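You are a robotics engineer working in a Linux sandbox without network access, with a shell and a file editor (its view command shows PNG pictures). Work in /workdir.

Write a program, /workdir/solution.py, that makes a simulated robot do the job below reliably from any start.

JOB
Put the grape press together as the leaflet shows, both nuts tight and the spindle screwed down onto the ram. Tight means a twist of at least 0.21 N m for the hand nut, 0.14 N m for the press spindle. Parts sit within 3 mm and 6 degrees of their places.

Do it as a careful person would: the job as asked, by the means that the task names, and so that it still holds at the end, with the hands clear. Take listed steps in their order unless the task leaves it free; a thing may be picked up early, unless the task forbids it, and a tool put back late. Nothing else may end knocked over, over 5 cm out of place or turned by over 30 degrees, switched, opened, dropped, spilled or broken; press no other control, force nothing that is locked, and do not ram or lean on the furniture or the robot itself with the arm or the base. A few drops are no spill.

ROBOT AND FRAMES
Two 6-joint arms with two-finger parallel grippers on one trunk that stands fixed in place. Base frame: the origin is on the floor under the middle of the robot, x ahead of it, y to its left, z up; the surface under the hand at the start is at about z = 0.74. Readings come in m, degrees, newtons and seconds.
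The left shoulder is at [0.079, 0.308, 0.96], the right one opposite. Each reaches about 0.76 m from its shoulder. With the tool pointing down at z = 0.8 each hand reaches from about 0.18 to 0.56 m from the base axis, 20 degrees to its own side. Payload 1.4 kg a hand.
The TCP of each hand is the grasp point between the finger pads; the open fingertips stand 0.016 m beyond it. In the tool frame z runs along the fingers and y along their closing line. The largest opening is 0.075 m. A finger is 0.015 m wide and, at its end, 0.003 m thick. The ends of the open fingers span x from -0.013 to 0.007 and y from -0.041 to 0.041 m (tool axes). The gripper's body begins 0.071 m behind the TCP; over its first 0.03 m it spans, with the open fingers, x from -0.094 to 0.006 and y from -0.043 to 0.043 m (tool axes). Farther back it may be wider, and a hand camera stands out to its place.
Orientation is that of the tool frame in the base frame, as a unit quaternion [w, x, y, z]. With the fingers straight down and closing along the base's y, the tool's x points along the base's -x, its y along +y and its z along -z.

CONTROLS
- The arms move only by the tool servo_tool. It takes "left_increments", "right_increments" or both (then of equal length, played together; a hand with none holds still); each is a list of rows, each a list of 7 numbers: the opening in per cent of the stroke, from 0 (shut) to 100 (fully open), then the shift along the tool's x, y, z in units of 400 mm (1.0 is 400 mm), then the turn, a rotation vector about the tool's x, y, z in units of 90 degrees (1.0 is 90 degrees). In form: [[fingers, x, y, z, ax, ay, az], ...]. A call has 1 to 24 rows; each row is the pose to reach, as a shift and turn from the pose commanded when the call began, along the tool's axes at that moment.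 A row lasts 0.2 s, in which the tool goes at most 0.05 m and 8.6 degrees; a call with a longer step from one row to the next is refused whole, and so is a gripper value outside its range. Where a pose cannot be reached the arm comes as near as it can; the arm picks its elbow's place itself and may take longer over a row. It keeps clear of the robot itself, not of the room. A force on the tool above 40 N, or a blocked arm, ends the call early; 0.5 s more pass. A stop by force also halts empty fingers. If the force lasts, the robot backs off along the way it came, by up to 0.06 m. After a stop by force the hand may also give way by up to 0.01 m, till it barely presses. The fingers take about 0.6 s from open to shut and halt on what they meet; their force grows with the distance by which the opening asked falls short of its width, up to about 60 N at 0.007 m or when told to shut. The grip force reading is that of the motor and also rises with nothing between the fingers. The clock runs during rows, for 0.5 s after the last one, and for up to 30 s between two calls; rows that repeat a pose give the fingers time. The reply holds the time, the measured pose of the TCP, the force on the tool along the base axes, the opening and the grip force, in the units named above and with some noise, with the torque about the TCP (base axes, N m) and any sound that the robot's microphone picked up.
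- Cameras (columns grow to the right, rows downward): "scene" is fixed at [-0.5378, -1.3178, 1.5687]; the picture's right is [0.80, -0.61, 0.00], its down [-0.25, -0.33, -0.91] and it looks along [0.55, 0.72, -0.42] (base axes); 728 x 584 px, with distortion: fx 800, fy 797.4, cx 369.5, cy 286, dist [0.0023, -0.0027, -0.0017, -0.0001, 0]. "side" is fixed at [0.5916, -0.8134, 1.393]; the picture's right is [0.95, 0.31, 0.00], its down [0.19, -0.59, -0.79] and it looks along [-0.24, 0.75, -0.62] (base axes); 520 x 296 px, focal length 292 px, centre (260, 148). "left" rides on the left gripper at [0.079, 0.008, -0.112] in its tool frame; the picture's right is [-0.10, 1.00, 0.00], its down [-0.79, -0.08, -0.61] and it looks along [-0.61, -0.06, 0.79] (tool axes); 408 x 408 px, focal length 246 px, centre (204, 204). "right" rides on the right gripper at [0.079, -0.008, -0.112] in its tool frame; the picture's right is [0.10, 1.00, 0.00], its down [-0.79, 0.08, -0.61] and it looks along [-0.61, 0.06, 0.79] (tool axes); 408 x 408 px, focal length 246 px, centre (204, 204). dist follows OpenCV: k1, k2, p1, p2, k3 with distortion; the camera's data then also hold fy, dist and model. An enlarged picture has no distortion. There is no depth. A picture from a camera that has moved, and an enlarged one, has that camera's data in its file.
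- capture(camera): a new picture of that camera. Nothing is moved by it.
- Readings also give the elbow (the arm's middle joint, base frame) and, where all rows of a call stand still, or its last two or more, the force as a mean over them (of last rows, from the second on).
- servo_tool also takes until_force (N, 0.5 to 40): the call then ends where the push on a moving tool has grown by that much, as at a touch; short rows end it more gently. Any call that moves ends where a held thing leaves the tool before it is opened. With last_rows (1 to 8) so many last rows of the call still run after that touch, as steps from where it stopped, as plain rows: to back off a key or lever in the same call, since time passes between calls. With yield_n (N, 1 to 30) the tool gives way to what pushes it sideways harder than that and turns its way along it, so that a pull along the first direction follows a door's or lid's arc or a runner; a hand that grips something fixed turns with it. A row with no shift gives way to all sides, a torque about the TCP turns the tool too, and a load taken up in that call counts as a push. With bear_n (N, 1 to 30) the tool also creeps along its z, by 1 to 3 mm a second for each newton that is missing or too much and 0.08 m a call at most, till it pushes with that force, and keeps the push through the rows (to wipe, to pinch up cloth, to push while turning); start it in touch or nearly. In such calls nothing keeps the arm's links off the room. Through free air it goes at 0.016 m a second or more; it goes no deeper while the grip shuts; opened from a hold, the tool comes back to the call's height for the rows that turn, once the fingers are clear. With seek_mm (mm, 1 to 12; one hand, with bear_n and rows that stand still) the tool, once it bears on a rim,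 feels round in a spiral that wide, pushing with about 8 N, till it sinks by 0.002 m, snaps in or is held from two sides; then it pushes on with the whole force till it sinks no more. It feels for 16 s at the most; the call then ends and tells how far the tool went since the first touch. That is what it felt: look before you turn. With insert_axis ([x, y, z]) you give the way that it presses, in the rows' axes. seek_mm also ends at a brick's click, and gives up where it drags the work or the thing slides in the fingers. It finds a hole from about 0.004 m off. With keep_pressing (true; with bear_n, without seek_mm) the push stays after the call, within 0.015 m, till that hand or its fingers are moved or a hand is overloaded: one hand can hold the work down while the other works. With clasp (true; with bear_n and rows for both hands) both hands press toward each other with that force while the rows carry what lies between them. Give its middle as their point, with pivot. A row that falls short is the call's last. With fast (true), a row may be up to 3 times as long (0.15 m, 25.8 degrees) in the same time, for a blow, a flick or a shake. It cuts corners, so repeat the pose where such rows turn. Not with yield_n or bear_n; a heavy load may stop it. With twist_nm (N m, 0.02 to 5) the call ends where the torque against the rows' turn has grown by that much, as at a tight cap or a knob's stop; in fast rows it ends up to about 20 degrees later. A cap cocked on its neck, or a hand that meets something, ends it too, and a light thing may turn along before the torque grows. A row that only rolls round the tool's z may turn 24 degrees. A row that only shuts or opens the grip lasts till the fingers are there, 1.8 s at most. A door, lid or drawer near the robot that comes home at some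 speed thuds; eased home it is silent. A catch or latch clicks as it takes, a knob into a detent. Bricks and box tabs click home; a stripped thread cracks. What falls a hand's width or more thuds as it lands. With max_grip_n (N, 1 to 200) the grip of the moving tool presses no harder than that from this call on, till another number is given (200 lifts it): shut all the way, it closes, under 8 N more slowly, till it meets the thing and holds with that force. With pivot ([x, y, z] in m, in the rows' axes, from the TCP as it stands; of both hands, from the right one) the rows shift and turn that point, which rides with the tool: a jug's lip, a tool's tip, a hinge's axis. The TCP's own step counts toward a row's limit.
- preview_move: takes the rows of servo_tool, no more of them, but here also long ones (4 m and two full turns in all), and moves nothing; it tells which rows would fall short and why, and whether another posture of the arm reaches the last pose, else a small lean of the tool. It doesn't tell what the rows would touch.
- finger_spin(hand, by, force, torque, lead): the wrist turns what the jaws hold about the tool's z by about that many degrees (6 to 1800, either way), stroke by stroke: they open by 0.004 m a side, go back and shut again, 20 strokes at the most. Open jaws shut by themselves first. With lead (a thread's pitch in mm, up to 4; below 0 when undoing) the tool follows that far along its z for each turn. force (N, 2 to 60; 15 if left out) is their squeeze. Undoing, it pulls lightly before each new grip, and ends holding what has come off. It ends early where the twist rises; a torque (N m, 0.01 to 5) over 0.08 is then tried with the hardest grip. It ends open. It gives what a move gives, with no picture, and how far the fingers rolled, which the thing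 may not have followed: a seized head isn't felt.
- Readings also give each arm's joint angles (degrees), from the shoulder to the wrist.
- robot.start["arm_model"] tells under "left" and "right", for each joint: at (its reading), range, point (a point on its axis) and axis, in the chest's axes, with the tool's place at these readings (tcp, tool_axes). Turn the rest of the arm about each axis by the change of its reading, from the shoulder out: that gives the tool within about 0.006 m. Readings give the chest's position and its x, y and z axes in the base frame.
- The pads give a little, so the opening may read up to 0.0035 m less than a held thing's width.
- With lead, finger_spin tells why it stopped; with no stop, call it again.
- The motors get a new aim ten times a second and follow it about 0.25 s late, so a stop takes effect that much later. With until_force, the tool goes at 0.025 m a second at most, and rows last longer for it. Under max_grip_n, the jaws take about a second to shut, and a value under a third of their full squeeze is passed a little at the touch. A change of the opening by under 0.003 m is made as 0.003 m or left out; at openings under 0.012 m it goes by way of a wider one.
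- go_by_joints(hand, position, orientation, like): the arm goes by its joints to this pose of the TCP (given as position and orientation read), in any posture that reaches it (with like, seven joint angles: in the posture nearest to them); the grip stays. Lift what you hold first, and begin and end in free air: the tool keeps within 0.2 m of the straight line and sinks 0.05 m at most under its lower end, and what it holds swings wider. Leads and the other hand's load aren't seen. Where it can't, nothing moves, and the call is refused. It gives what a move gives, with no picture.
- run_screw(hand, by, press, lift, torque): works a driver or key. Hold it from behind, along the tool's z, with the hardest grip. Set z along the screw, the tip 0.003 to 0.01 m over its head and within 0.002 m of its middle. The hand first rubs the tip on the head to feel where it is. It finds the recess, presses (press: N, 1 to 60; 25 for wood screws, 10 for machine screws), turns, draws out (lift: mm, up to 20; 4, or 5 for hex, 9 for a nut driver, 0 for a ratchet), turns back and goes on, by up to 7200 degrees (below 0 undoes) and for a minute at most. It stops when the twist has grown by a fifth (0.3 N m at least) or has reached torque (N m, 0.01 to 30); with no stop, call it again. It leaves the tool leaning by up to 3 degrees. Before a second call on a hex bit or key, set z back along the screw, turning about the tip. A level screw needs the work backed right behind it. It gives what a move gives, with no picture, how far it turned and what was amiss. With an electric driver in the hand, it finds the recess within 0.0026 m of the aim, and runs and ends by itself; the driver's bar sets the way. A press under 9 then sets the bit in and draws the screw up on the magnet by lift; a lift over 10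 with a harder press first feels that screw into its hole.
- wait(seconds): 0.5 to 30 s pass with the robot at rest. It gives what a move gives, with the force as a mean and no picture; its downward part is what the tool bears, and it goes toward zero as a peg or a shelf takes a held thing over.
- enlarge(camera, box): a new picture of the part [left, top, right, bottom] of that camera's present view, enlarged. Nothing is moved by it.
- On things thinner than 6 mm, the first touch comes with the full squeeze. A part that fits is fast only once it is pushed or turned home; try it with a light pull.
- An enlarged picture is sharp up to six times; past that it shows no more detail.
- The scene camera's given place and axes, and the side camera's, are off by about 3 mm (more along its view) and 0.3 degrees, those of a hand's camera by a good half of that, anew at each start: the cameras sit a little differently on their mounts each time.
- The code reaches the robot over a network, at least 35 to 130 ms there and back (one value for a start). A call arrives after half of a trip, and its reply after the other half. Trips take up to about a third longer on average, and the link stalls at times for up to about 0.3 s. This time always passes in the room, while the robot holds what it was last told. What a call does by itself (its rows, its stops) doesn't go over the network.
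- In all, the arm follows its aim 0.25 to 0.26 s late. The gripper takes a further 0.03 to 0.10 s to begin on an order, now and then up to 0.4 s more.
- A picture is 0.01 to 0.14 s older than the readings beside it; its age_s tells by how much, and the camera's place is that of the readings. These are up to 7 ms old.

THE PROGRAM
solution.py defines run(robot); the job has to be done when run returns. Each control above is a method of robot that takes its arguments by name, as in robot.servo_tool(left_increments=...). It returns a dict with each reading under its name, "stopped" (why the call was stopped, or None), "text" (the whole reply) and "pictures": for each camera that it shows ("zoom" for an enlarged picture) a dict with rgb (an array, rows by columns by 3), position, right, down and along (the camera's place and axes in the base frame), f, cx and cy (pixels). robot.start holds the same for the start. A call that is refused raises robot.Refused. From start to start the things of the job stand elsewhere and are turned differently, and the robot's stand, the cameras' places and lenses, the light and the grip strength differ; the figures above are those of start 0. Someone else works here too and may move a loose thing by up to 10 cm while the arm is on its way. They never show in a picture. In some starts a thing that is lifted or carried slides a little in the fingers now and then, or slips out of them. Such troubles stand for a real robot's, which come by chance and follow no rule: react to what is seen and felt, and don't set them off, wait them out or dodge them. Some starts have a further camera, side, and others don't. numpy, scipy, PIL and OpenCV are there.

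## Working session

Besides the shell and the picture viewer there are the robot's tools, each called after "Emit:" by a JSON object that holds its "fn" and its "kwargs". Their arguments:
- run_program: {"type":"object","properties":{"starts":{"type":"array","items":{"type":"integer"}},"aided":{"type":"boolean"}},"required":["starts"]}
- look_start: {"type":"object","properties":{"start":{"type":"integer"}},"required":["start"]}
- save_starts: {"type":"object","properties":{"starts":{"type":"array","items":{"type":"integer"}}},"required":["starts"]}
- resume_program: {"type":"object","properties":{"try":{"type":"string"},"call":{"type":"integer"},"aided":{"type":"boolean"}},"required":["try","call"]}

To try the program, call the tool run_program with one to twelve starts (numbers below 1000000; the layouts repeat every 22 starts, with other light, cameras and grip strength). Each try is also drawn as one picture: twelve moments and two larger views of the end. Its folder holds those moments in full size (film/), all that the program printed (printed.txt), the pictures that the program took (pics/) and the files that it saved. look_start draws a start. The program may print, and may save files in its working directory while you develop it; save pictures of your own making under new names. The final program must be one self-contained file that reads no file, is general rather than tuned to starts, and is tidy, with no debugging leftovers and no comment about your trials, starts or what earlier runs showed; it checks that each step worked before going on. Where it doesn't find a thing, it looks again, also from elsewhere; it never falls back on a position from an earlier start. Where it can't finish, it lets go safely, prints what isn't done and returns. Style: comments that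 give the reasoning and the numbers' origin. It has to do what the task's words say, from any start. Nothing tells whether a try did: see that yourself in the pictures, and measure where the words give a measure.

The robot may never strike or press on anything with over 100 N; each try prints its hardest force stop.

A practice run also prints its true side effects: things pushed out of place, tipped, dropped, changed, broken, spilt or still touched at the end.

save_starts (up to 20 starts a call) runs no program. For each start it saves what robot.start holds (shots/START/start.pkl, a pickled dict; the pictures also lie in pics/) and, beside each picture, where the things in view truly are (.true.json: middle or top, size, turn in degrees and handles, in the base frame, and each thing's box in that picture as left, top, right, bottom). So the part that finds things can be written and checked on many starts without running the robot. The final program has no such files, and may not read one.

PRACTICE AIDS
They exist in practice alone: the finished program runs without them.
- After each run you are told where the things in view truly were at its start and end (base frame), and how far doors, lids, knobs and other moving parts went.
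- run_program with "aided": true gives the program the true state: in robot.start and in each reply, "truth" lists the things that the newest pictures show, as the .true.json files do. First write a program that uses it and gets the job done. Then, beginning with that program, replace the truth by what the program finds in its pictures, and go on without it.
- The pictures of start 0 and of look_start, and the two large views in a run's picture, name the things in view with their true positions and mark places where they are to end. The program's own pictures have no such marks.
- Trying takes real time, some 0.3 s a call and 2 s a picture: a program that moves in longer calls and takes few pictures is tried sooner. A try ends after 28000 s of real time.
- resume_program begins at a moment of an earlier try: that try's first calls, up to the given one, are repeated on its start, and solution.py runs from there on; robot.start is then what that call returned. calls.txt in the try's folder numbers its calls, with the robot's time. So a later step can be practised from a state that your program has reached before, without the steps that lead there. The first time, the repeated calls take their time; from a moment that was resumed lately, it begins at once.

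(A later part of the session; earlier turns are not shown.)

```bash
cd /workdir && cat src/j_job.py
```

```text
# ---------------------------------------------------------------------------
# The job
# ---------------------------------------------------------------------------
BAR_SEAT = FLOOR + TUBE_LENGTH
NUT_SEAT = BAR_SEAT + BAR_HEIGHT
RAM_TOP = FLOOR + DISH_FLOOR + RAM_HEIGHT
NUT_START, SPINDLE_START = 155, 139     # how far they slide down before their threads catch
GRACE = 1.8 * MM                        # for parts that were put right: later pictures show them less closely
TRIES = 14
HALF_STEP, STAPLE_STEP, RAM_STEP = 1, 2, 3
# How many mm the basket may be off after these steps. The staples push it by a mm or so as they go in;
# once the ram is in, it is only shifted if it would otherwise be out of its place.
BASKET_CHECKS = {HALF_STEP: 1.8, STAPLE_STEP: 2.2, RAM_STEP: 2.9}


class Stuck(Exception):
    """The job can't be finished."""


class EyePair(Socket):
    """A staple goes in about where the two eyes truly stand. They leave it over 2 mm of play, so it is put right once it is in."""

    def __init__(self, pan, halves, side):
        super().__init__(pan, STAPLE, shift(0, side * EYE_Y * MM, (FLOOR + EYE_TOP - LEG) * MM), [*over(LEG), (0, HOVER, 0.9)], True)
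        self.halves = halves

    @property
    def way(self):
        if any(half.parent is not self.owner for half in self.halves):
            return super().way
        both = np.array([(EYE_X, y, EYE_TOP) for y in (-EYE_Y, EYE_Y)]) * MM
        eyes = (np.vstack([apply(half.pose, both) for half in self.halves]) - self.pose[:3, 3]) * (X + Y)
        # Should a leg push its eye, it is toward that one's place.
        return super().way + np.outer([0.7, 0.7, 0], eyes[np.argsort(lengths(eyes))[:2]].mean(axis=0))


class Thread(Socket):
    """Where a knob is when it is tight. `start` is the place that it is screwed down from."""

    def __init__(self, owner, kind, x, tight, caught, top, pitch, torque):
        super().__init__(owner, kind, shift(x * MM, 0, tight * MM), guided=True)
        self.start = Socket(owner, kind, shift(x * MM, 0, caught * MM), over(top - caught), True)
        self.pitch, self.torque, self.tight = pitch * MM, torque, False


def leaflet_steps(world):
    """The places in the press, in the leaflet's order. Those of one step may be filled in any order."""
    pan, bar, sides = world.one(PAN), world.one(BAR), (-1, 1)

    def on_pan(kind, x, z, stops, guided=False, yaw=0):
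        return Socket(pan, kind, placed(x * MM, 0, z * MM, yaw), stops, guided)

    # A half has 2 to 3 mm of room between the dish (17 mm high) and the pan's ring (11.6 mm). It comes
    # down a little to the outside, clear of the dish and the other half, and moves in over the ring.
    sideways = (12, 95, 4), (12, 27, 2), (12, 14.5, 2), (0, 14.5, 1), (0, HOVER, 0.9)
    return [[on_pan(DISH, 0, FLOOR, [(0, 25, 4), (0, 11, 2.5), (0, HOVER, 0.8)])],
            [on_pan(HALF, 0, FLOOR, sideways, yaw=yaw) for yaw in (0, math.pi)],
            [EyePair(pan, world.all(HALF), side) for side in sides],
            [on_pan(RAM, 0, FLOOR + DISH_FLOOR, [(0, 92, 2.5), (0, 26, 2), (0, 16, 1.3), (0, HOVER, 0.9)])],
            [on_pan(TUBE, side * ROD_X, FLOOR, over(ROD_TOP - FLOOR), True) for side in sides],
            [on_pan(BAR, 0, BAR_SEAT, over(ROD_TOP - BAR_SEAT), True)],
            [Thread(pan, NUT, side * ROD_X, NUT_SEAT, NUT_START, ROD_TOP, 1.25, 0.21) for side in sides],
            [Thread(bar, SPINDLE, 0, RAM_TOP - BAR_SEAT, SPINDLE_START - BAR_SEAT, BAR_HEIGHT, 3, 0.14)]]


# Where to look for things: headings outward from each shoulder (degrees) and distances. The second round fills the gaps.
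LOOKOUTS = ([(-25, 0.25), (-60, 0.33), (-45, 0.55), (-8, 0.55), (30, 0.5), (25, 0.28)],
            [(70, 0.25), (110, 0.25), (68, 0.52), (12, 0.67), (10, 0.4), (-28, 0.67), (-30, 0.4), (-62, 0.5), (-45, 0.15), (0, 0.15)])


class Job:
    def __init__(self, robot):
        self.world = World(robot)
        self.planner = Planner(self.world)
        self.workers = {hand: Worker(self.world, self.planner, hand) for hand in self.world.hands}
        self.steps = leaflet_steps(self.world)
        self.puts = collections.Counter()       # for each place: how often a part was left there,
        self.attempts = collections.Counter()   # how often one was taken there,
        self.searches = collections.Counter()   # and how often none was found for it
        self.pan_spots = []
        self.steps_done = self.pushes = 0

    def worker(self, hand):
        """The hand's Worker, once the other arm is out of its way."""
        for other in self.workers.values():
            if other.hand is not hand:
                other.park()
        return self.workers[hand]

    def survey(self, kinds):
        """Looks at one spot after another until all things of these kinds are found. Leads come first."""
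        world, visited = self.world, []
        wanted = [thing for kind in kinds for thing in world.all(kind)]
        spots = [(hand, hand.arm.base + distance * radial(hand.arm.sign * heading))
                 for lookouts in LOOKOUTS for hand in world.hands for heading, distance in lookouts]
        if world.leads:
            spots.sort(key=lambda entry: min(norm((entry[1] - lead)[:2]) for lead in world.leads))
        while spots and not all(thing.known for thing in wanted):
            while world.leads:
                lead = world.leads.pop()
                if len(visited) < 40 and all(norm((lead - spot)[:2]) > 0.07 for spot in visited):
                    spots.insert(0, (min(world.hands, key=lambda hand: norm(lead - hand.arm.base)), lead))
            hand, spot = spots.pop(0)
            world.lenient = len(visited) >= 2 * len(LOOKOUTS[0]) + 4
            world.thorough |= len(visited) >= 2 * len(LOOKOUTS[0])
            visited.append(spot)
            try:
                self.worker(hand).scout(spot)
            except Trouble:
                # There are other spots to look from.
                self.workers[hand].retreat()
        if all(thing.known for thing in world.things):
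            world.leads.clear()

    def take_stock(self, *kinds):
        """Looks for things of these kinds and for whatever has got lost, which could be in the arms' way."""
        strays, self.world.strays = self.world.strays, []
        self.survey([*kinds, *strays])

    def aside(self, goal):
        """How far the part that sits in a place is from it, sideways."""
        thing = self.world.sitter(goal)
        return norm((adjoint(shift(*-thing.shape.middle * (X + Y))) @ goal.miss(thing))[:2])

    def seated(self, goal, grace=0):
        """Whether a part sits in the place, with a margin to the 3 mm allowed that narrows with each try."""
        thing = self.world.sitter(goal)
        if not thing:
            return False
        miss = goal.miss(thing)
        # A part that has gone down a rod or a close hole can only seem to be off; beside it, it would be off by far more.
        led = goal.guided and not goal.hovers
        allowed = (2 + 0.5 * max(self.puts[goal] - 1, 0) + 6 * led) * MM + grace
        # By a lever of 30 mm, 3 mm are the 6 degrees allowed.
        return (max(self.aside(goal), abs(miss[5]) * max(thing.shape.radius, 30 * MM) * (not led)) < allowed
                and miss[2] < 5 * MM and norm(miss[3:5]) < (5 + 3 * goal.guided) * DEG)

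    def best_route(self, things, goal):
        """The part that is easiest to bring to the goal, with the hand, Grip and place of its first leg; or None."""
        for spare in (1, 0.5):
            routes = []
            for thing in things:
                with contextlib.suppress(Trouble):
                    routes.append((thing, *self.planner.route(thing, goal, spare)))
            if routes:
                return min(routes, key=lambda route: route[-1])[:-1]
        return None

    def move_aside(self, thing, wanted):
        """Takes a loose part out of the way of one that is wanted."""
        _, hand, grip = self.planner.easiest(thing)
        worker = self.worker(hand)
        # Should it end up on the same spot, moving it again costs more.
        thing.setbacks.append((hand, grip.square, thing.pose[:3, 3]))
        worker.pick(thing, grip)
        worker.set_down([wanted, self.world.one(PAN)])

    def fill(self, goal):
        """Brings a part to its place in the press."""
        if goal not in self.world.sockets:
            self.world.sockets.append(goal)
        for _ in range(TRIES):
            if self.seated(goal):
                return
            sitter = self.world.sitter(goal)
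            loose = [thing for thing in self.world.all(goal.kind) if thing.known and thing.root is not goal.owner.root]
            things = [sitter] if sitter else [thing for thing in loose if thing.held] or loose
            if any(thing.held and thing not in things for thing in self.world.things):
                self.clear_hands()
            route = self.best_route(things, goal)
            thing = route[0] if route else next(iter(things), None)
            if thing and not thing.held and (blocker := self.planner.blocker(thing)):
                self.move_aside(blocker, thing)
                continue
            self.searches[goal] += not things
            if self.searches[goal] > 2:
                raise Stuck(f"the {goal.kind.name} isn't found")
            if not route:
                # It is set down, or looked at afresh: it may not lie as it seemed to.
                if thing and thing.held:
                    self.clear_hands()
                elif thing:
                    self.world.lose(thing)
                raise Trouble(f"no {goal.kind.name} can be brought to its place")
            _, hand, grip, place = route
            worker = self.worker(hand)
            # It counts as a setback until it has worked.
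            thing.setbacks.append((hand, grip.square, (place if thing.held else thing).pose[:3, 3]))
            if not thing.held and place is goal and goal.near(thing):
                worker.grasp(thing, grip)
            if thing.held:
                self.attempts[place] += 1
                if self.attempts[goal] > 9:
                    raise Stuck(f"the {goal.kind.name} doesn't stay in its place")
                worker.put(thing, place, self.upset)
                self.puts[place] += 1
            else:
                worker.pick(thing, grip)
            thing.setbacks.pop()
        raise Trouble(f"the {goal.kind.name} doesn't stay in its place")

    def best_tug(self):
        """The hand, Grip and way of the tug that eases the hard places in the press the most; None if none is worth it."""
        world, pan, stands = self.world, self.world.one(PAN), self.world.one(PAN).local
        places = [goal.start for step in self.steps for goal in step]

        def hardness(k):
            # Within easy reach no place costs over 3. Round parts let the tool lean for reach, and get by with more.
            kind = places[k].kind
            cost = min(self.planner.rate(hand, world.one(kind), places[k], kind.grips, planned=places[:k]).min() for hand in world.hands)
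            return np.clip(cost - (6 if kind.round else 3.5), 0, 10)

        hard, best = [k for k in range(len(places)) if hardness(k)], None
        least = sum(map(hardness, hard))
        if least < (0.1 if self.pan_spots else 1.5):
            return None
        others = [world.trunk] + [(thing.shape, thing.pose) for thing in world.known([pan])]
        for side in (-1, 1):
            grips = [grip for grip in PAN.grips if grip.pose[0, 3] * side > 0]
            costs = np.array([self.planner.rate(hand, pan, pan.place, grips)[:, 0] for hand in world.hands])
            hand, grip = np.unravel_index(costs.argmin(), costs.shape)
            # The pan is pulled, since pushed it would swing to either side; and aslant, since it turns more easily than it slides.
            for heading in (-70, -35, 35, 70) if costs.min() < np.inf else ():
                way = stands[:3, :3] @ radial(heading) * side
                pan.local = dragged(stands, apply(stands, X * side * ROD_X * MM), way * TUG)
                left = sum(map(hardness, hard)) + abs(heading) / 1000
                if left < least and Surroundings.distance(apply(pan.local, pan.shape.skin), 0, others) > 3 * MM:
                    least, best = left, (world.hands[hand], grips[grip], way)
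                pan.local = stands
        return best

    def place_pan(self):
        """Draws the pan a little aside if a place in the press is too far from the arms or too close to the trunk."""
        pan = self.world.one(PAN)
        # After two tugs at the most, the pan is within 45 mm and 20 degrees of where it stood.
        while len(self.pan_spots) < 2 and all(norm(pan.pose[:3, 3] - spot) < 18 * MM for spot in self.pan_spots):
            tug = self.best_tug()
            if not tug:
                break
            self.pan_spots.append(pan.pose[:3, 3])
            self.worker(tug[0]).tug(pan, *tug[1:])

    def centre_basket(self, allowed):
        """Looks into the basket, as one part may have pushed another aside. If so, a half is shifted to mend that; then True."""
        world, (seat,), dish = self.world, self.steps[0], self.world.one(DISH)
        if any(thing.held for thing in world.things):
            self.clear_hands()
        self.take_stock()
        views = [(*view, hand) for hand, worker in self.workers.items() if (view := worker.overlook(dish))]
        if not views or self.pushes == 5:
            return False
        q, _, hand = min(views, key=lambda view: view[1])
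        worker = self.worker(hand)
        worker.travel(q)
        for thing in world.known():
            if thing.parent is seat.owner:
                world.belief.loosen(thing, thing.play(1.5, 3 if thing.kind is STAPLE else 0.7))
        for goal in self.steps[STAPLE_STEP]:
            if staple := world.sitter(goal):
                worker.glance(staple, goal)
        # The dish has 2.3 mm of play in the basket, so a push of the half next to it leaves it 1.3 mm off at the most.
        push_dish = dish in worker.glance(dish, seat, 0.025) and self.aside(seat) > max(allowed, 2.2 * MM)
        goal, bias = max(self.steps[HALF_STEP], key=self.aside), 0 * Z
        if self.aside(goal) < allowed:
            if not push_dish:
                return False
            away = unit(gap(seat.pose, dish.pose)[:3] * (X + Y))
            goal, bias = max(self.steps[HALF_STEP], key=lambda goal: goal.pose[:3, 0] @ away), -1 * MM * away
        self.pushes += 1
        route = self.best_route([world.sitter(goal)], goal)
        if route and route[-1] is goal:
            half, hand, grip, _ = route
            worker = self.worker(hand)
            worker.grasp(half, grip)
            worker.put(half, goal, bias=bias)
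        return True

    def done(self, goal, grace=0):
        return goal.tight if isinstance(goal, Thread) else self.seated(goal, grace)

    def upset(self):
        """Whether a part of the step before has been pushed off its place, while nothing is on top of it yet."""
        before, step = ([[]] + self.steps)[self.steps_done:][:2]
        return not (any(self.world.sitter(goal.start) for goal in step) or all(self.done(goal, GRACE) for goal in before))

    def complete(self, goal):
        if not any(worker.held for worker in self.workers.values()):
            self.take_stock(goal.kind)
            if goal.kind is DISH:
                self.place_pan()
        self.fill(goal.start)
        if isinstance(goal, Thread):
            thing = self.world.sitter(goal.start)
            hand, grip, angles = self.planner.strokes(thing, goal)
            self.worker(hand).screw(thing, goal, grip, angles)

    def advance(self):
        """Sees to one place. Of two, the farther comes first, so that no part is in the arm's way."""
        self.survey([PAN])
        if not self.world.one(PAN).known:
            raise Trouble("the pan isn't found")
        self.steps_done -= self.upset()
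        waiting = [goal for goal in self.steps[self.steps_done] if not self.done(goal)]
        if waiting:
            goal = max(waiting, key=lambda goal: apply(goal.pose, goal.kind.shape.middle)[0])
            attempts = self.attempts[goal]
            try:
                self.complete(goal)
            except Trouble:
                # A ram that didn't go in may have knocked the basket, which is then checked again.
                self.steps_done -= goal.kind is RAM and self.attempts[goal] > attempts
                raise
        elif self.steps_done not in BASKET_CHECKS:
            self.steps_done += 1
        elif not self.centre_basket(allowed := BASKET_CHECKS[self.steps_done] * MM):
            # The look into the basket has shown the staples from another side too.
            shifted = self.steps_done >= STAPLE_STEP and not all(self.seated(goal, allowed - 2.2 * MM) for goal in self.steps[STAPLE_STEP])
            self.steps_done = STAPLE_STEP if shifted else self.steps_done + 1

    def calibrate(self):
        """Each hand looks at the pan from a safe height, so that its arm's errors are known before it works there."""
        pan = self.world.one(PAN)
        for hand in self.world.hands:
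            if pan.known:
                self.worker(hand).scout(pan.middle)

    def persist(self, action, *arguments, tries=TRIES):
        """Tries an action until it works. Returns what went wrong last if it never does."""
        reason = None
        for _ in range(tries):
            try:
                for worker in self.workers.values():
                    if reason and not worker.parked:
                        worker.retreat()
                return action(*arguments)
            # A picture may also leave a fit without a solution.
            except (Trouble, self.world.robot.Refused, ArithmeticError, ValueError, cv2.error) as trouble:
                reason = str(trouble)
        return reason

    def clear_hands(self):
        """Sets down what a hand still holds, and parks both arms."""
        for hand, worker in self.workers.items():
            if worker.held:
                self.worker(hand).set_down()
        for worker in self.workers.values():
            worker.park()

    def assemble(self):
        """Returns why it had to stop, or None."""
        self.persist(self.clear_hands)
        self.persist(self.survey, KINDS, tries=3)
        self.persist(self.calibrate, tries=3)
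        # Twelve places and eight steps, and as much again for parts that have to be put back.
        for _ in range(40):
            try:
                reason = self.persist(self.advance)
            except Stuck as stuck:
                reason = str(stuck)
            if reason or self.steps_done == len(self.steps):
                return reason
        return "the parts don't stay in their places"


def run(robot):
    job = Job(robot)
    reason = job.assemble() or "it has left its place since it was put in"
    if job.persist(job.clear_hands, tries=3):
        for worker in job.workers.values():
            if worker.held:
                job.persist(worker.abandon, tries=1)
        job.persist(job.clear_hands, tries=3)
    undone = [goal.kind.name for step in job.steps for goal in step if not job.done(goal, GRACE)]
    if undone:
        print(f"Not done: {', '.join(undone)}; {reason}.")
    else:
        print("The press is put together, with the nuts and the spindle tight.")
```

```bash
cd /workdir && cat src/g_world.py
```

```text
# ---------------------------------------------------------------------------
# The world: finding the things and keeping track of them
# ---------------------------------------------------------------------------
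ARM_REACH = 0.80        # nothing of the job lies farther from both shoulders
HALF_TURN = turn(Z * math.pi)
# Pressed onto its seat, a part slides by 1 to 3 mm as the soft wrist gives way, and one with a small foot
# tips. Where that matters, it is let go this many mm above the seat.
HOVER = 1.2


def along_own(pose, doubt, axes):
    """A covariance given along other axes and about their origin, told along the pose's own."""
    A = adjoint(inv(pose) @ axes)
    return A @ doubt @ A.T


def touch(shape):
    """How near a fallen part has to seem to something to count as touching it."""
    return np.clip(shape.radius / 4, 5 * MM, 9 * MM)


class Thing(Frame):
    def __init__(self, belief, kind):
        super().__init__(belief, None, UPRIGHT, np.zeros((6, 6)))
        self.kind, self.shape = kind, kind.shape
        self.found = False      # and not lost since
        self.socket = None      # the place that it sits in, unless that is the bare table
        self.home = None        # the place that it was last taken from
        self.lost_at = None     # where it was when it got lost, until it is picked up
        self.strayed = False    # whether it has ever got lost
        self.perched = False    # whether it has fallen on or against something, and so may lie at any slant
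        self.misses = 0         # how often it wasn't where it had been seen, since it was last in a hand
        self.taken = None       # the Grip that it was meant to be taken with
        self.setbacks = []      # the hands, Grips and spots with which taking or putting it has failed

    @property
    def middle(self):
        return apply(self.pose, self.shape.middle)

    @property
    def known(self):
        return self.found and self.root.found

    @property
    def root(self):
        """The thing at the bottom of those that it sits on."""
        return self.parent.root if isinstance(self.parent, Thing) else self

    @property
    def held(self):
        return self.known and isinstance(self.parent, Hand)

    @property
    def place(self):
        """Where it is, as a Socket with the way out of it."""
        if self.socket:
            return Socket(self.parent, self.kind, inv(self.parent.pose) @ self.kind.stance(self.pose),
                          self.socket.stops / MM, self.socket.guided)
        wobble = next((wobble for rest, wobble in self.kind.layings if min(rest[2, 2], self.pose[2, 2]) > 0.98), 0)
        return Socket(None, self.kind, self.kind.stance(self.pose), wobble=wobble)

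    @property
    def grip(self):
        """The Grip that it is truly held in, with a round thing's roll taken out."""
        pose = inv(self.local)
        roll = math.atan2(pose[0, 1], pose[1, 1]) * self.kind.round
        return Grip(turn(Z * roll) @ pose, self.parent.arm.opening, square=self.taken)

    def play(self, mm, degrees):
        """The covariance of sliding so far: any way in the fingers, else across the table, but for a part that fell."""
        if not self.held:
            fallen = 0.4 * self.perched
            mm, degrees = np.array([1, 1, fallen]) * mm, np.array([fallen, fallen, 1]) * degrees
        return along_own(self.pose, spread(mm, degrees), shift(*self.middle))


def over(depth):
    """The stops for a part that a rod or hole takes over `depth` mm above its seat."""
    return (0, depth + 11, 2.5), (0, depth + 3, 0.8)


class Socket:
    """A place for a kind of part: on the press, in a holder or, with no owner, on the table.

    `stops` are the points on the way in at which to look and correct: mm along its x, mm upward, and how
    near the part has to be there. A `guided` part is led by a rod or hole from the last stop on.
    """

    def __init__(self, owner, kind, local, stops=((0, 25, 6), (0, 6, 2.5)), guided=False, wobble=0):
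        self.owner, self.kind, self.local, self.guided, self.wobble = owner, kind, local, guided, wobble
        self.stops = np.array([*stops, *[(0, HOVER, 1.2)] * (wobble == TOTTERS)]) * MM
        self.start = self       # where the fingers leave the part

    @property
    def hovers(self):
        return self.stops[-1, 1] < 2 * HOVER * MM

    @property
    def pose(self):
        return self.owner.pose @ self.local if self.owner else self.local

    @property
    def way(self):
        """The stops as shifts in the base frame."""
        return self.stops[:, :2] @ (self.pose[:3, [0, 2]].T if self.owner else np.array([X, Z]))

    def miss(self, thing):
        """The step from this place to the thing, leaving out turns that make no difference."""
        step = min((step_to(self.pose @ S, thing.pose) for S in self.kind.turns), key=lambda s: norm(s[3:]))
        step[5] *= not self.kind.round
        return step

    def near(self, thing):
        """Whether the thing stands on this seat, so that it only has to be shifted a little."""
        miss = self.miss(thing)
        return self.hovers and norm(miss[:2]) < 7 * MM and miss[2] < 4 * MM and norm(miss[3:5]) < 4 * DEG


class Camera(Frame):
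    def __init__(self, belief, hand, picture):
        self.given = inv(hand.arm.read) @ camera_pose(picture)
        super().__init__(belief, hand, self.given, spread(2, 0.25))
        self.name, self.whole = hand.arm.side, View.of(picture)
        # The gripper's body, low in the middle of the picture, is a neutral grey.
        height, width = picture["rgb"].shape[:2]
        body = picture["rgb"][3 * height // 4:, 3 * width // 8:5 * width // 8].mean(axis=(0, 1))
        self.balance = body.mean() / body

    def shows(self, tools, points):
        """The share of the points that lie in the picture's upper half, clear of the gripper, for a stack of tool poses."""
        seen_at = np.linalg.inv(tools @ self.local)[..., :3, :] @ np.c_[points, np.ones(len(points))].T
        pixels = self.whole.project(seen_at.swapaxes(-1, -2))
        return (self.whole.inside(pixels) & (pixels[..., 1] < self.whole.centre[1])).mean(axis=-1)


class World:
    def __init__(self, robot):
        self.robot, self.belief = robot, Belief()
        self.hands = [Hand(self.belief, Arm(robot, side)) for side in ("left", "right")]
        self.cameras = {hand: Camera(self.belief, hand, robot.start["pictures"][hand.arm.side]) for hand in self.hands}
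        self.things = [Thing(self.belief, kind) for kind in KINDS for _ in range(kind.count)]
        self.trunk = trunk_shape(), shift(*robot.start["chest position"])
        self.leads = []         # spots that are worth a look for what is missing
        self.strays = []        # the kinds of the things that have got lost, until they have been looked for
        self.trodden = []       # points on which things have stood, so the table is there
        self.thorough = False   # whether things are looked for that may have fallen
        self.lenient = False    # whether a poorer likeness will do, since no better one is to be found
        holder, stand = self.one(HOLDER), self.one(TUBE_STAND)
        self.racks = [Socket(stand, TUBE, shift(0, y * MM, PEG_FOOT * MM), over(PEG_TOP - PEG_FOOT), True)
                      for y in (-PEG_Y, PEG_Y)]
        self.racks += [Socket(holder, STAPLE, shift(x * MM, 0, (HOLDER_TOP - LEG) * MM), over(LEG), True)
                       for x in STAPLE_HOLES]
        self.racks += [Socket(holder, SPINDLE, shift(SPINDLE_HOLE * MM, 0, 0), over(HOLDER_TOP), True)]
        self.sockets = list(self.racks)     # and the places in the press that have been worked on

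    def all(self, kind):
        return [thing for thing in self.things if thing.kind is kind]

    def one(self, kind):
        return self.all(kind)[0]

    def known(self, but=()):
        return [thing for thing in self.things if thing.known and thing not in but]

    def loose(self, but=()):
        """The parts that lie about."""
        return [thing for thing in self.known(but) if thing.kind.mass and thing.parent is None]

    def doubt(self, frame, other):
        """How far off the one may be, sideways, as seen from the other."""
        return math.sqrt(np.linalg.eigvalsh(self.belief.doubt_between(frame, other)[:3, :3])[-1])

    def sitter(self, socket):
        return next((thing for thing in self.known() if thing.socket is socket), None)

    def grasp(self, hand, thing, grip):
        """The pads bring a part to their middle and square it up; along them it stays where it was."""
        error = min((step_to(thing.place.pose @ S @ grip.pose, hand.pose) for S in thing.kind.turns), key=norm)
        squared = error * [0, 1, 0, 1, 0, 1]
        self.trodden.append(apply(thing.pose, thing.shape.skin))
        thing.home, thing.taken = thing.socket or thing.place, grip
        thing.lost_at, thing.perched, thing.misses = None, False, 0
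        self.belief.attach(thing, hand)
        thing.local, thing.socket = moved(UPRIGHT, squared) @ thing.local, None
        doubt = spread(1, (2.5, 2, 2.5)) + np.outer(squared, squared) / 3
        self.belief.loosen(thing, along_own(thing.pose, doubt, hand.pose))
        hand.arm.carry(thing.kind.mass, apply(thing.local, thing.shape.middle))

    def release(self, thing, place):
        self.belief.attach(thing, place.owner)
        thing.socket = place if place.owner else None
        self.belief.loosen(thing, spread(1.5, 1.5))

    def bed(self, thing, place):
        """A part that seems to lie on its seat lies flat on it. That leaves the pictures only two axes to tell."""
        miss = place.miss(thing) * [0, 0, 1, 1, 1, 0]
        if place.owner and abs(miss[2]) < 5 * MM and norm(miss[3:]) < 5 * DEG:
            weight = np.diag([0, 0, 1, 1, 1, 0]) @ np.linalg.inv(spread(0.4, 0.5))
            self.belief.fuse(thing, place.owner, moved(thing.local, -miss), weight)

    def lose(self, thing):
        self.leads.append(thing.middle)
        self.strays.append(thing.kind)
        self.thorough = thing.strayed = True
        thing.misses += not thing.held
        if thing.held:
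            # A part that slips out tells nothing against the place that it was bound for.
            del thing.setbacks[-1:]
        if thing.lost_at is None and thing.kind.mass:
            thing.lost_at = thing.middle
        self.belief.attach(thing, None)
        thing.found, thing.socket = False, None

    # --- pictures

    def picture(self, camera, points=None):
        """A new View: the whole picture, or enlarged to the given points in the base frame."""
        if points is None:
            picture = self.robot.capture(camera=camera.name)["pictures"][camera.name]
        else:
            whole, points = camera.whole, apply(inv(camera.pose), points)
            pixels = np.clip(whole.project(points), 0, whole.size)
            low, high = pixels.min(axis=0), pixels.max(axis=0)
            least = max(1 / 6, whole.focal / max(points[:, 2].mean(), 0.1) / FINEST)
            size = np.floor(whole.size * np.clip(((high - low) / whole.size).max(), least, 1))
            corner = np.round(np.clip((low + high - size) / 2, 0, whole.size - size))
            box = [int(v) for v in (*corner, *(corner + size))]
            picture = self.robot.enlarge(camera=camera.name, box=box)["pictures"]["zoom"]
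        # The camera's place has more digits than the hand's reading.
        arm = camera.parent.arm
        arm.read = camera_pose(picture) @ inv(camera.given)
        arm.q = arm.joints(arm.read)
        for hand in self.hands:
            hand.age()
        return View.of(picture, camera.balance)

    def robot_balls(self, camera):
        """The balls of both arms in a camera's frame, without those round the camera itself."""
        centres, radii = map(np.concatenate, zip(*(hand.arm.balls(hand.q, hand.arm.opening) for hand in self.hands)))
        centres = apply(inv(camera.pose), centres)
        ahead = centres[:, 2] > radii + 0.012
        return centres[ahead], radii[ahead] + 0.8 * MM

    def cover(self, camera, shape, pose, but):
        """A test of which points (camera's frame) on a shape are hidden by the robot or by other things."""
        middle, to_camera = apply(pose, shape.middle), inv(camera.pose)

        def in_the_way(centres, radii):
            along = np.clip(centres @ middle / (middle @ middle), 0, 1)
            return lengths(centres - along[..., None] * middle) < radii + shape.radius + 0.03

        centres, radii = self.robot_balls(camera)
        near = in_the_way(centres, radii)
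        centres, radii = centres[near], radii[near]
        solids = [(thing.shape, to_camera @ thing.pose) for thing in self.things
                  if thing is not but and (thing.known or (thing.found and thing.root is but))]
        solids = [(s, inv(T)) for s, T in solids if in_the_way(apply(T, s.middle), s.extent)]
        solids.append((self.trunk[0], inv(to_camera @ self.trunk[1])))

        def hidden(points):
            along = np.clip(points @ centres.T / (points ** 2).sum(axis=1)[:, None], 0, 1)
            covered = (lengths(centres - along[..., None] * points[:, None]) < radii).any(axis=1)
            for solid, T in solids:
                covered |= solid.hides(apply(T, points), T[:3, 3])
            return covered
        return hidden

    def behind_trunk(self, hand, tools, point):
        """Whether the robot's trunk hides a point from the hand's camera, for a pose of the tool or a stack of them."""
        eyes = (tools @ self.cameras[hand].local)[..., None, :3, 3]
        sight = point + np.linspace(0.1, 0.95, 12)[:, None] * (eyes - point)
        return self.trunk[0].distance(apply(inv(self.trunk[1]), sight)).min(axis=-1) < 5 * MM

    def in_sight(self, hand, tool, thing):
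        """Whether, from this pose of the tool, the things round about leave most of a thing free to be seen."""
        points, eye = apply(thing.pose, thing.shape.skin[:30]), (tool @ self.cameras[hand].local)[:3, 3]
        hidden = np.zeros(len(points), bool)
        for other in self.known():
            if other.root is not thing.root and norm(other.middle - eye) < norm(thing.middle - eye) + other.shape.extent:
                hidden |= other.shape.hides(apply(inv(other.pose), points), apply(inv(other.pose), eye))
        return hidden.mean() < 0.3 and not self.behind_trunk(hand, tool, thing.middle)

    def fit(self, view, camera, thing, extra=0, near=None):
        """The best Fit of a thing, searched for as widely as it is in doubt and by `extra` more, or just `near` a pose."""
        guess, shape = inv(camera.pose) @ thing.pose, thing.shape
        doubt = self.belief.doubt_between(thing, camera) + extra
        start, reach = (guess, None) if near is None else (near, 1.5 * MM)
        hidden = self.cover(camera, shape, start, thing)
        if thing.kind is DISH and view.focal / norm(start[:3, 3]) > 800:     # its holes are then 3 pixels wide
< truncated lines 292-361 >
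...ing.held for thing in self.things):
            self.see_fingers(view, camera)
        seen = set()
        for thing in self.known():
            # The same view errs the same way again, so older pictures mustn't outweigh the newest.
            self.belief.loosen(thing, thing.play(0.2, 0.2) if thing.held else thing.play(0.1, 0.03))
            found = self.track(view, camera, thing)
            seen |= {thing} if found else set()
            if found is False and not thing.held and not thing.socket:
                self.lose(thing)
        if closely is not None:
            view = self.picture(camera, closely)
            seen |= {thing for thing in things if thing.known and self.track(view, camera, thing)}
            for thing in things:
                if thing.kind is NUT and thing.known and thing.strayed and not thing.socket:
                    self.check_side(view, camera, thing, thing in seen)
        return seen

    def check_side(self, view, camera, nut, seen):
        """A nut that has fallen is easily taken the wrong way round. If it was, that is put right, and is Trouble."""
        pose, before = inv(camera.pose) @ nut.pose, nut.local
        facing = unit(inv(pose)[:3, 3])[2]
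        flipped = before @ turn(X * math.pi, Z * (NUT_COLLAR + 5.5) * MM)      # about the middle of its lobes
        if abs(facing) < 0.53:
            # From the side, the collar shows in the outline.
            support = self.fit(view, camera, nut, spread(1.5, 3)).support
            nut.local = flipped
            wrong = self.fit(view, camera, nut, spread(1.5, 3)).support > max(support + 0.12, 0.7)
        else:
            # Black on black, it shows only as relief: the shade bends by 0.1 or more from mm to mm, on the top by 0.05 at most.
            face = Z * (NUT_HEIGHT if facing > 0 else NUT_COLLAR)
            rays = np.array([[face + r * radial(angle) for r in range(6, 13)] for angle in range(0, 360, 3)]) * MM
            pixels = np.round(view.project(apply(pose, rays))).astype(int)
            wrong = seen and view.inside(pixels).all()
            if wrong:
                shades = view.tones.mean(axis=2)[pixels[..., 1], pixels[..., 0]].reshape(24, 5, -1).mean(axis=1)
                wrong = (np.median(np.abs(np.diff(shades, 2)).max(axis=1)) > 0.075) == (facing > 0)
        nut.local = flipped if wrong else before
        if wrong:
            self.belief.loosen(nut, spread(2.5, 4))
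            raise Trouble("the nut lies the other way round")

    # --- searching

    def clashes(self, kind, pose, camera):
        """Whether a thing at this pose would lie inside a known one, or mostly behind them."""
        points, eye = apply(pose, kind.shape.spots[:80]), camera.pose[:3, 3]
        inside, behind = np.zeros((2, len(points)), bool)
        for other in self.known():
            T = inv(other.pose)
            if norm(other.middle - pose[:3, 3]) < other.shape.extent + 2 * kind.shape.radius + 0.2:
                inside |= other.shape.distance(apply(T, points)) < 1.5 * MM
                behind |= other.shape.hides(apply(T, points), apply(T, eye))
                if other.kind is kind and kind in (STAPLE, NUT) and self.thorough:
                    # Seen end on, these are plain enough to fit on a piece of their twin, so in front of that counts too.
                    inside |= other.shape.hides(apply(T, points + 0.3 * (points - eye)), apply(T, eye))
        return inside.mean() > 0.15 or behind.mean() > 0.6

    def likely(self, view, camera, kind, cells, pitch):
        """Those of the cells (base frame) that the picture shows with some of the kind's colour.

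        With each comes a reduced picture in which the kind is small, and the reach in it of half a pitch.
        """
        middles, radius = apply(inv(camera.pose), cells), kind.shape.radius
        scales = view.focal / np.maximum(middles[:, 2], 1e-3)
        shown = view.inside(view.project(middles), -scales[:, None] * pitch / 2)
        shown &= (middles[:, 2] > 0.12) & (lengths(middles) < 0.8)
        for cell, middle, scale in zip(cells[shown], middles[shown], scales[shown]):
            level = view.reduced(radius * scale / 26)
            scale *= level.focal / view.focal
            reach = min(math.ceil(0.62 * pitch * scale), WIDEST_SCAN)
            near = int(reach + 0.7 * radius * scale)
            x, y = np.maximum(np.round(level.project(middle)).astype(int) - near, 0)
            around = level.layers[:, y:y + 2 * near, x:x + 2 * near]
            cue = around[SLANTS + kind.stuff] * (around[:SLANTS].max(axis=0) > 0.3 if kind.stuff >= PALE else 1)
            if cue.sum() > 0.08 * (radius * scale) ** 2:
                yield cell, level, reach

    def propose(self, view, camera, kind, shape):
        """Poses on the table at which the picture suggests a thing of this kind and shape, the likeliest first."""
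        to_camera, eye = inv(camera.pose), camera.pose[:3, 3]
        pitch = max(0.04, 0.6 * shape.radius)
        poses = kind.lying(12 if shape.radius > 0.04 else 20, kind.rests + kind.falls * self.thorough)
        height = apply(poses[0], shape.middle)[2]
        cells = np.array([(x, y, height) for x in np.arange(-0.4, 0.95, pitch) for y in np.arange(-1.1, 1.1, pitch)])
        away = np.min([lengths((cells - hand.arm.base)[:, :2]) for hand in self.hands], axis=0)
        found = [(*match(level, shape, to_camera @ shift(*cell * (X + Y)) @ pose, reach), pose) for cell, level, reach in
                 self.likely(view, camera, kind, cells[away < ARM_REACH + shape.extent / 2], pitch) for pose in poses
                 if kind is not LEAFLET or unit(eye - cell) @ pose[:3, 2] > 0.25]      # edge on, its drawing is just a line
        proposals = []
        for score, guess, pose in sorted(found, key=lambda entry: -entry[0])[:80]:
            middle, ray = apply(pose, shape.middle), apply(camera.pose @ guess, shape.middle) - eye
            pose = shift(*(eye + ray * (middle - eye)[2] / ray[2] - middle)) @ pose
            again = any(norm(gap(pose, other) * [1, 1, 1, 0.1, 0.1, 0.1]) < 0.012 for other in proposals)
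            if score > 0.4 and len(proposals) < 8 and not again and not self.clashes(kind, pose, camera):
                proposals.append(pose)
        return proposals

    def headroom(self, points, table=TABLE):
        """How far points are from the table and from the things on it."""
        return np.min([points[..., 2] - table] + [thing.shape.distance(apply(inv(thing.pose), points))
                                                  for thing in self.known() if not thing.held], axis=0)

    def leans(self, shape, pose):
        """Whether a shape touches anything but the table."""
        return self.headroom(apply(pose, shape.skin), 0).min() < touch(shape)

    def perch(self, shape, pose, eye):
        """The pose, slid along the line of sight to where the shape comes to rest on something; None if that is far."""
        sight = apply(pose, shape.middle) - eye
        slides = np.linspace(-0.2, 0.2, 33)[:, None] * sight
        # Its slant is known only roughly, so a few points may dip in.
        free = (self.headroom(apply(pose, shape.skin[:70]) + slides[:, None]) < 0).mean(axis=1) < 0.04
        stops = np.flatnonzero(free[:-1] & ~free[1:])
        return shift(*slides[stops[np.abs(stops - 16).argmin()]]) @ pose if len(stops) else None

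    def propped(self, shape, pose):
        """Whether a shape would stay as it lies: its middle has to be amid the points at which it touches."""
        points, middle = apply(pose, shape.skin), apply(pose, shape.middle)
        touching = points[self.headroom(points) < touch(shape), :2].astype(np.float32)
        return (len(touching) > 2 and (self.lenient or self.leans(shape, pose))
                and cv2.pointPolygonTest(cv2.convexHull(touching), middle[:2].tolist(), True) > -1.3 * touch(shape))

    def propose_fallen(self, view, camera, thing):
        """Poses, at any slant, in which a lost part may lie on or against other things."""
        shape, to_camera, eye = thing.shape, inv(camera.pose), camera.pose[:3, 3]
        pitch = max(0.04, 0.6 * shape.radius)
        steps = np.arange(-0.2, 0.21, pitch)
        cells = np.array([(x, y, TABLE + z) for x in thing.lost_at[0] + steps for y in thing.lost_at[1] + steps
                          for z in (0.025, 0.065, 0.105, 0.145)])
        near = np.any([other.shape.distance(apply(inv(other.pose), cells)) < shape.radius for other in self.known()], axis=0)
        found = [(*match(level, shape, to_camera @ shift(*cell) @ pose, reach), level) for cell, level, reach in
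                 self.likely(view, camera, thing.kind, cells[near], pitch) for pose in thing.kind.tumbles]
        tried, proposals = [], []
        for _, guess, level in sorted(found, key=lambda entry: -entry[0])[:400]:
            if len(tried) < 60 and all(norm(gap(guess, other) * [1, 1, 0.2, 0.1, 0.1, 0.1]) > 0.012 for other in tried):
                tried.append(guess)
                score, guess = climb(level, shape, guess)
                pose = self.perch(shape, camera.pose @ guess, eye)
                if pose is not None and not self.clashes(thing.kind, pose, camera) and self.propped(shape, pose):
                    proposals.append((match(level, shape, to_camera @ pose, 2)[0], pose))
        return [pose for _, pose in sorted(proposals, key=lambda entry: -entry[0])[:10]]

    def suppose(self, thing, pose, socket=None, mm=8, degrees=4):
        """Starts the thing's estimate afresh, in a socket or on the table, free to have slid and turned so far."""
        owner = socket and socket.owner
        thing.socket = socket
        thing.perched = thing.lost_at is not None and not socket and (self.lenient or self.leans(thing.shape, pose))
        self.belief.restart(thing, owner, inv(owner.pose) @ pose if owner else pose, spread(0.3, 0.3))
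        rolling = spread(0, Z * 20 * thing.kind.round)
        self.belief.loosen(thing, rolling + (spread(1, 1) if socket else thing.play(mm, degrees)))

    def search(self, hand):
        """Looks in the hand's picture for the things that are missing."""
        camera = self.cameras[hand]
        view = self.picture(camera)
        for centre, radius in zip(*self.robot_balls(camera)):
            cv2.circle(view.blind, np.round(view.project(centre)).astype(int).tolist(),
                       int(view.focal * radius / centre[2]) + 2, 1.0, -1)
        for kind in KINDS:
            missing = [thing for thing in self.all(kind) if not thing.found]
            # A tube on its peg looks like one on the table farther off, so its stand has to be known first.
            if not missing or (kind is TUBE and not self.one(TUBE_STAND).known):
                continue
            options = [(s.pose, s) for s in self.sockets if s.kind is kind and s.owner.known and not self.sitter(s)]
            if kind is TUBE and not self.thorough:
                self.leads += [pose[:3, 3] for pose, _ in options[:1]]
            for shape in [kind.shape] * (kind is not TUBE or self.thorough) + [LADEN_STAND] * (kind is TUBE_STAND):
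                options += [(pose, None) for pose in self.propose(view, camera, kind, shape)]
            if missing[0].lost_at is not None:
                options += [(pose, None) for pose in self.propose_fallen(view, camera, missing[0])]
            hints, glimpses = [], []
            for pose, socket in options:
                self.suppose(missing[0], pose, socket)
                fit = self.fit(view, camera, missing[0])
                # A corner of one white block looks like a corner of the other.
                whole = fit.share > (0.85 if kind in (HOLDER, TUBE_STAND) else 0.5)
                if whole and fit.support > 0.65 and fit.colour > 0.6:
                    hints.append((fit, pose, socket))
                elif fit.share > 0.35 and fit.sure:
                    glimpses.append((fit.merit, apply(pose, kind.shape.middle)))
            hints.sort(key=lambda hint: -hint[0].merit)
            while hints and missing:
                first = hints[0][0].pose
                rivals = [hint for hint in hints if norm(np.cross(unit(apply(first, kind.shape.middle)),
                                                                  apply(hint[0].pose, kind.shape.middle))) < 0.03]
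                hints = [hint for hint in hints if not any(hint is rival for rival in rivals)]
                if self.clashes(kind, camera.pose @ first, camera):
                    continue
                if self.confirm(missing[0], camera, rivals):
                    missing.pop(0)
            if missing and glimpses:
                self.leads.append(max(glimpses, key=lambda glimpse: glimpse[0])[1])

    def confirm(self, thing, camera, rivals):
        """Accepts the best of rival readings of one spot, if an enlarged picture bears it out."""
        corners = apply(camera.pose @ rivals[0][0].pose, thing.shape.skin)
        view = self.picture(camera, np.vstack([corners + 0.006, corners - 0.006]))
        closer = []
        for fit, pose, socket in rivals[:5]:
            self.suppose(thing, pose, socket)
            closer.append((self.fit(view, camera, thing, near=fit.pose), pose, socket))
        fit, pose, socket = max(closer, key=lambda hint: hint[0].merit + 0.1 * bool(hint[2]))
        if thing.kind in (PAN, HOLDER):
            # Only a spout or some holes tell these from their half turn. Each fit starts from the last, so both ways get as close.
            ways = [(fit, pose)]
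            for _ in range(3):
                self.suppose(thing, ways[-1][1] @ HALF_TURN)
                ways.append((self.fit(view, camera, thing, near=ways[-1][0].pose @ HALF_TURN), ways[-1][1] @ HALF_TURN))
            ways.sort(key=lambda way: -way[0].support)
            fit, pose = ways[0]
            if any(other.support > fit.support - 0.03 and turned[:3, 0] @ pose[:3, 0] < 0 for other, turned in ways):
                return False
        # Look-alikes reach a support of 0.8 at the most, and 0.7 for the kinds whose dark or mirroring edges show poorly.
        needed = min((0.72 if thing.kind in (PAN, TUBE, NUT, SPINDLE) else 0.83) + 0.03 * thing.misses, 0.86)
        thing.found = (fit.support > needed and fit.colour > 0.77) or (self.lenient and fit.support > 0.72 and fit.colour > 0.68)
        # Glare or a shadow may change the colour of a whole face, but not an outline as clear as this.
        thing.found |= fit.support > 0.92 and fit.ends > 0.8 and rivals[0][0].colour > 0.7
        # Any grey strut has a tube's sides, but not its ends.
        thing.found &= thing.kind is not TUBE or bool(socket) or fit.ends > 0.45
        if thing.found:
            self.suppose(thing, pose, socket, 50, 20)
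            self.take(fit, thing, camera)
        elif fit.support > (0.62 if rivals[0][0].sure else 0.68) and fit.colour > 0.8:
            self.leads.append(apply(pose, thing.shape.middle))
        return thing.found
```

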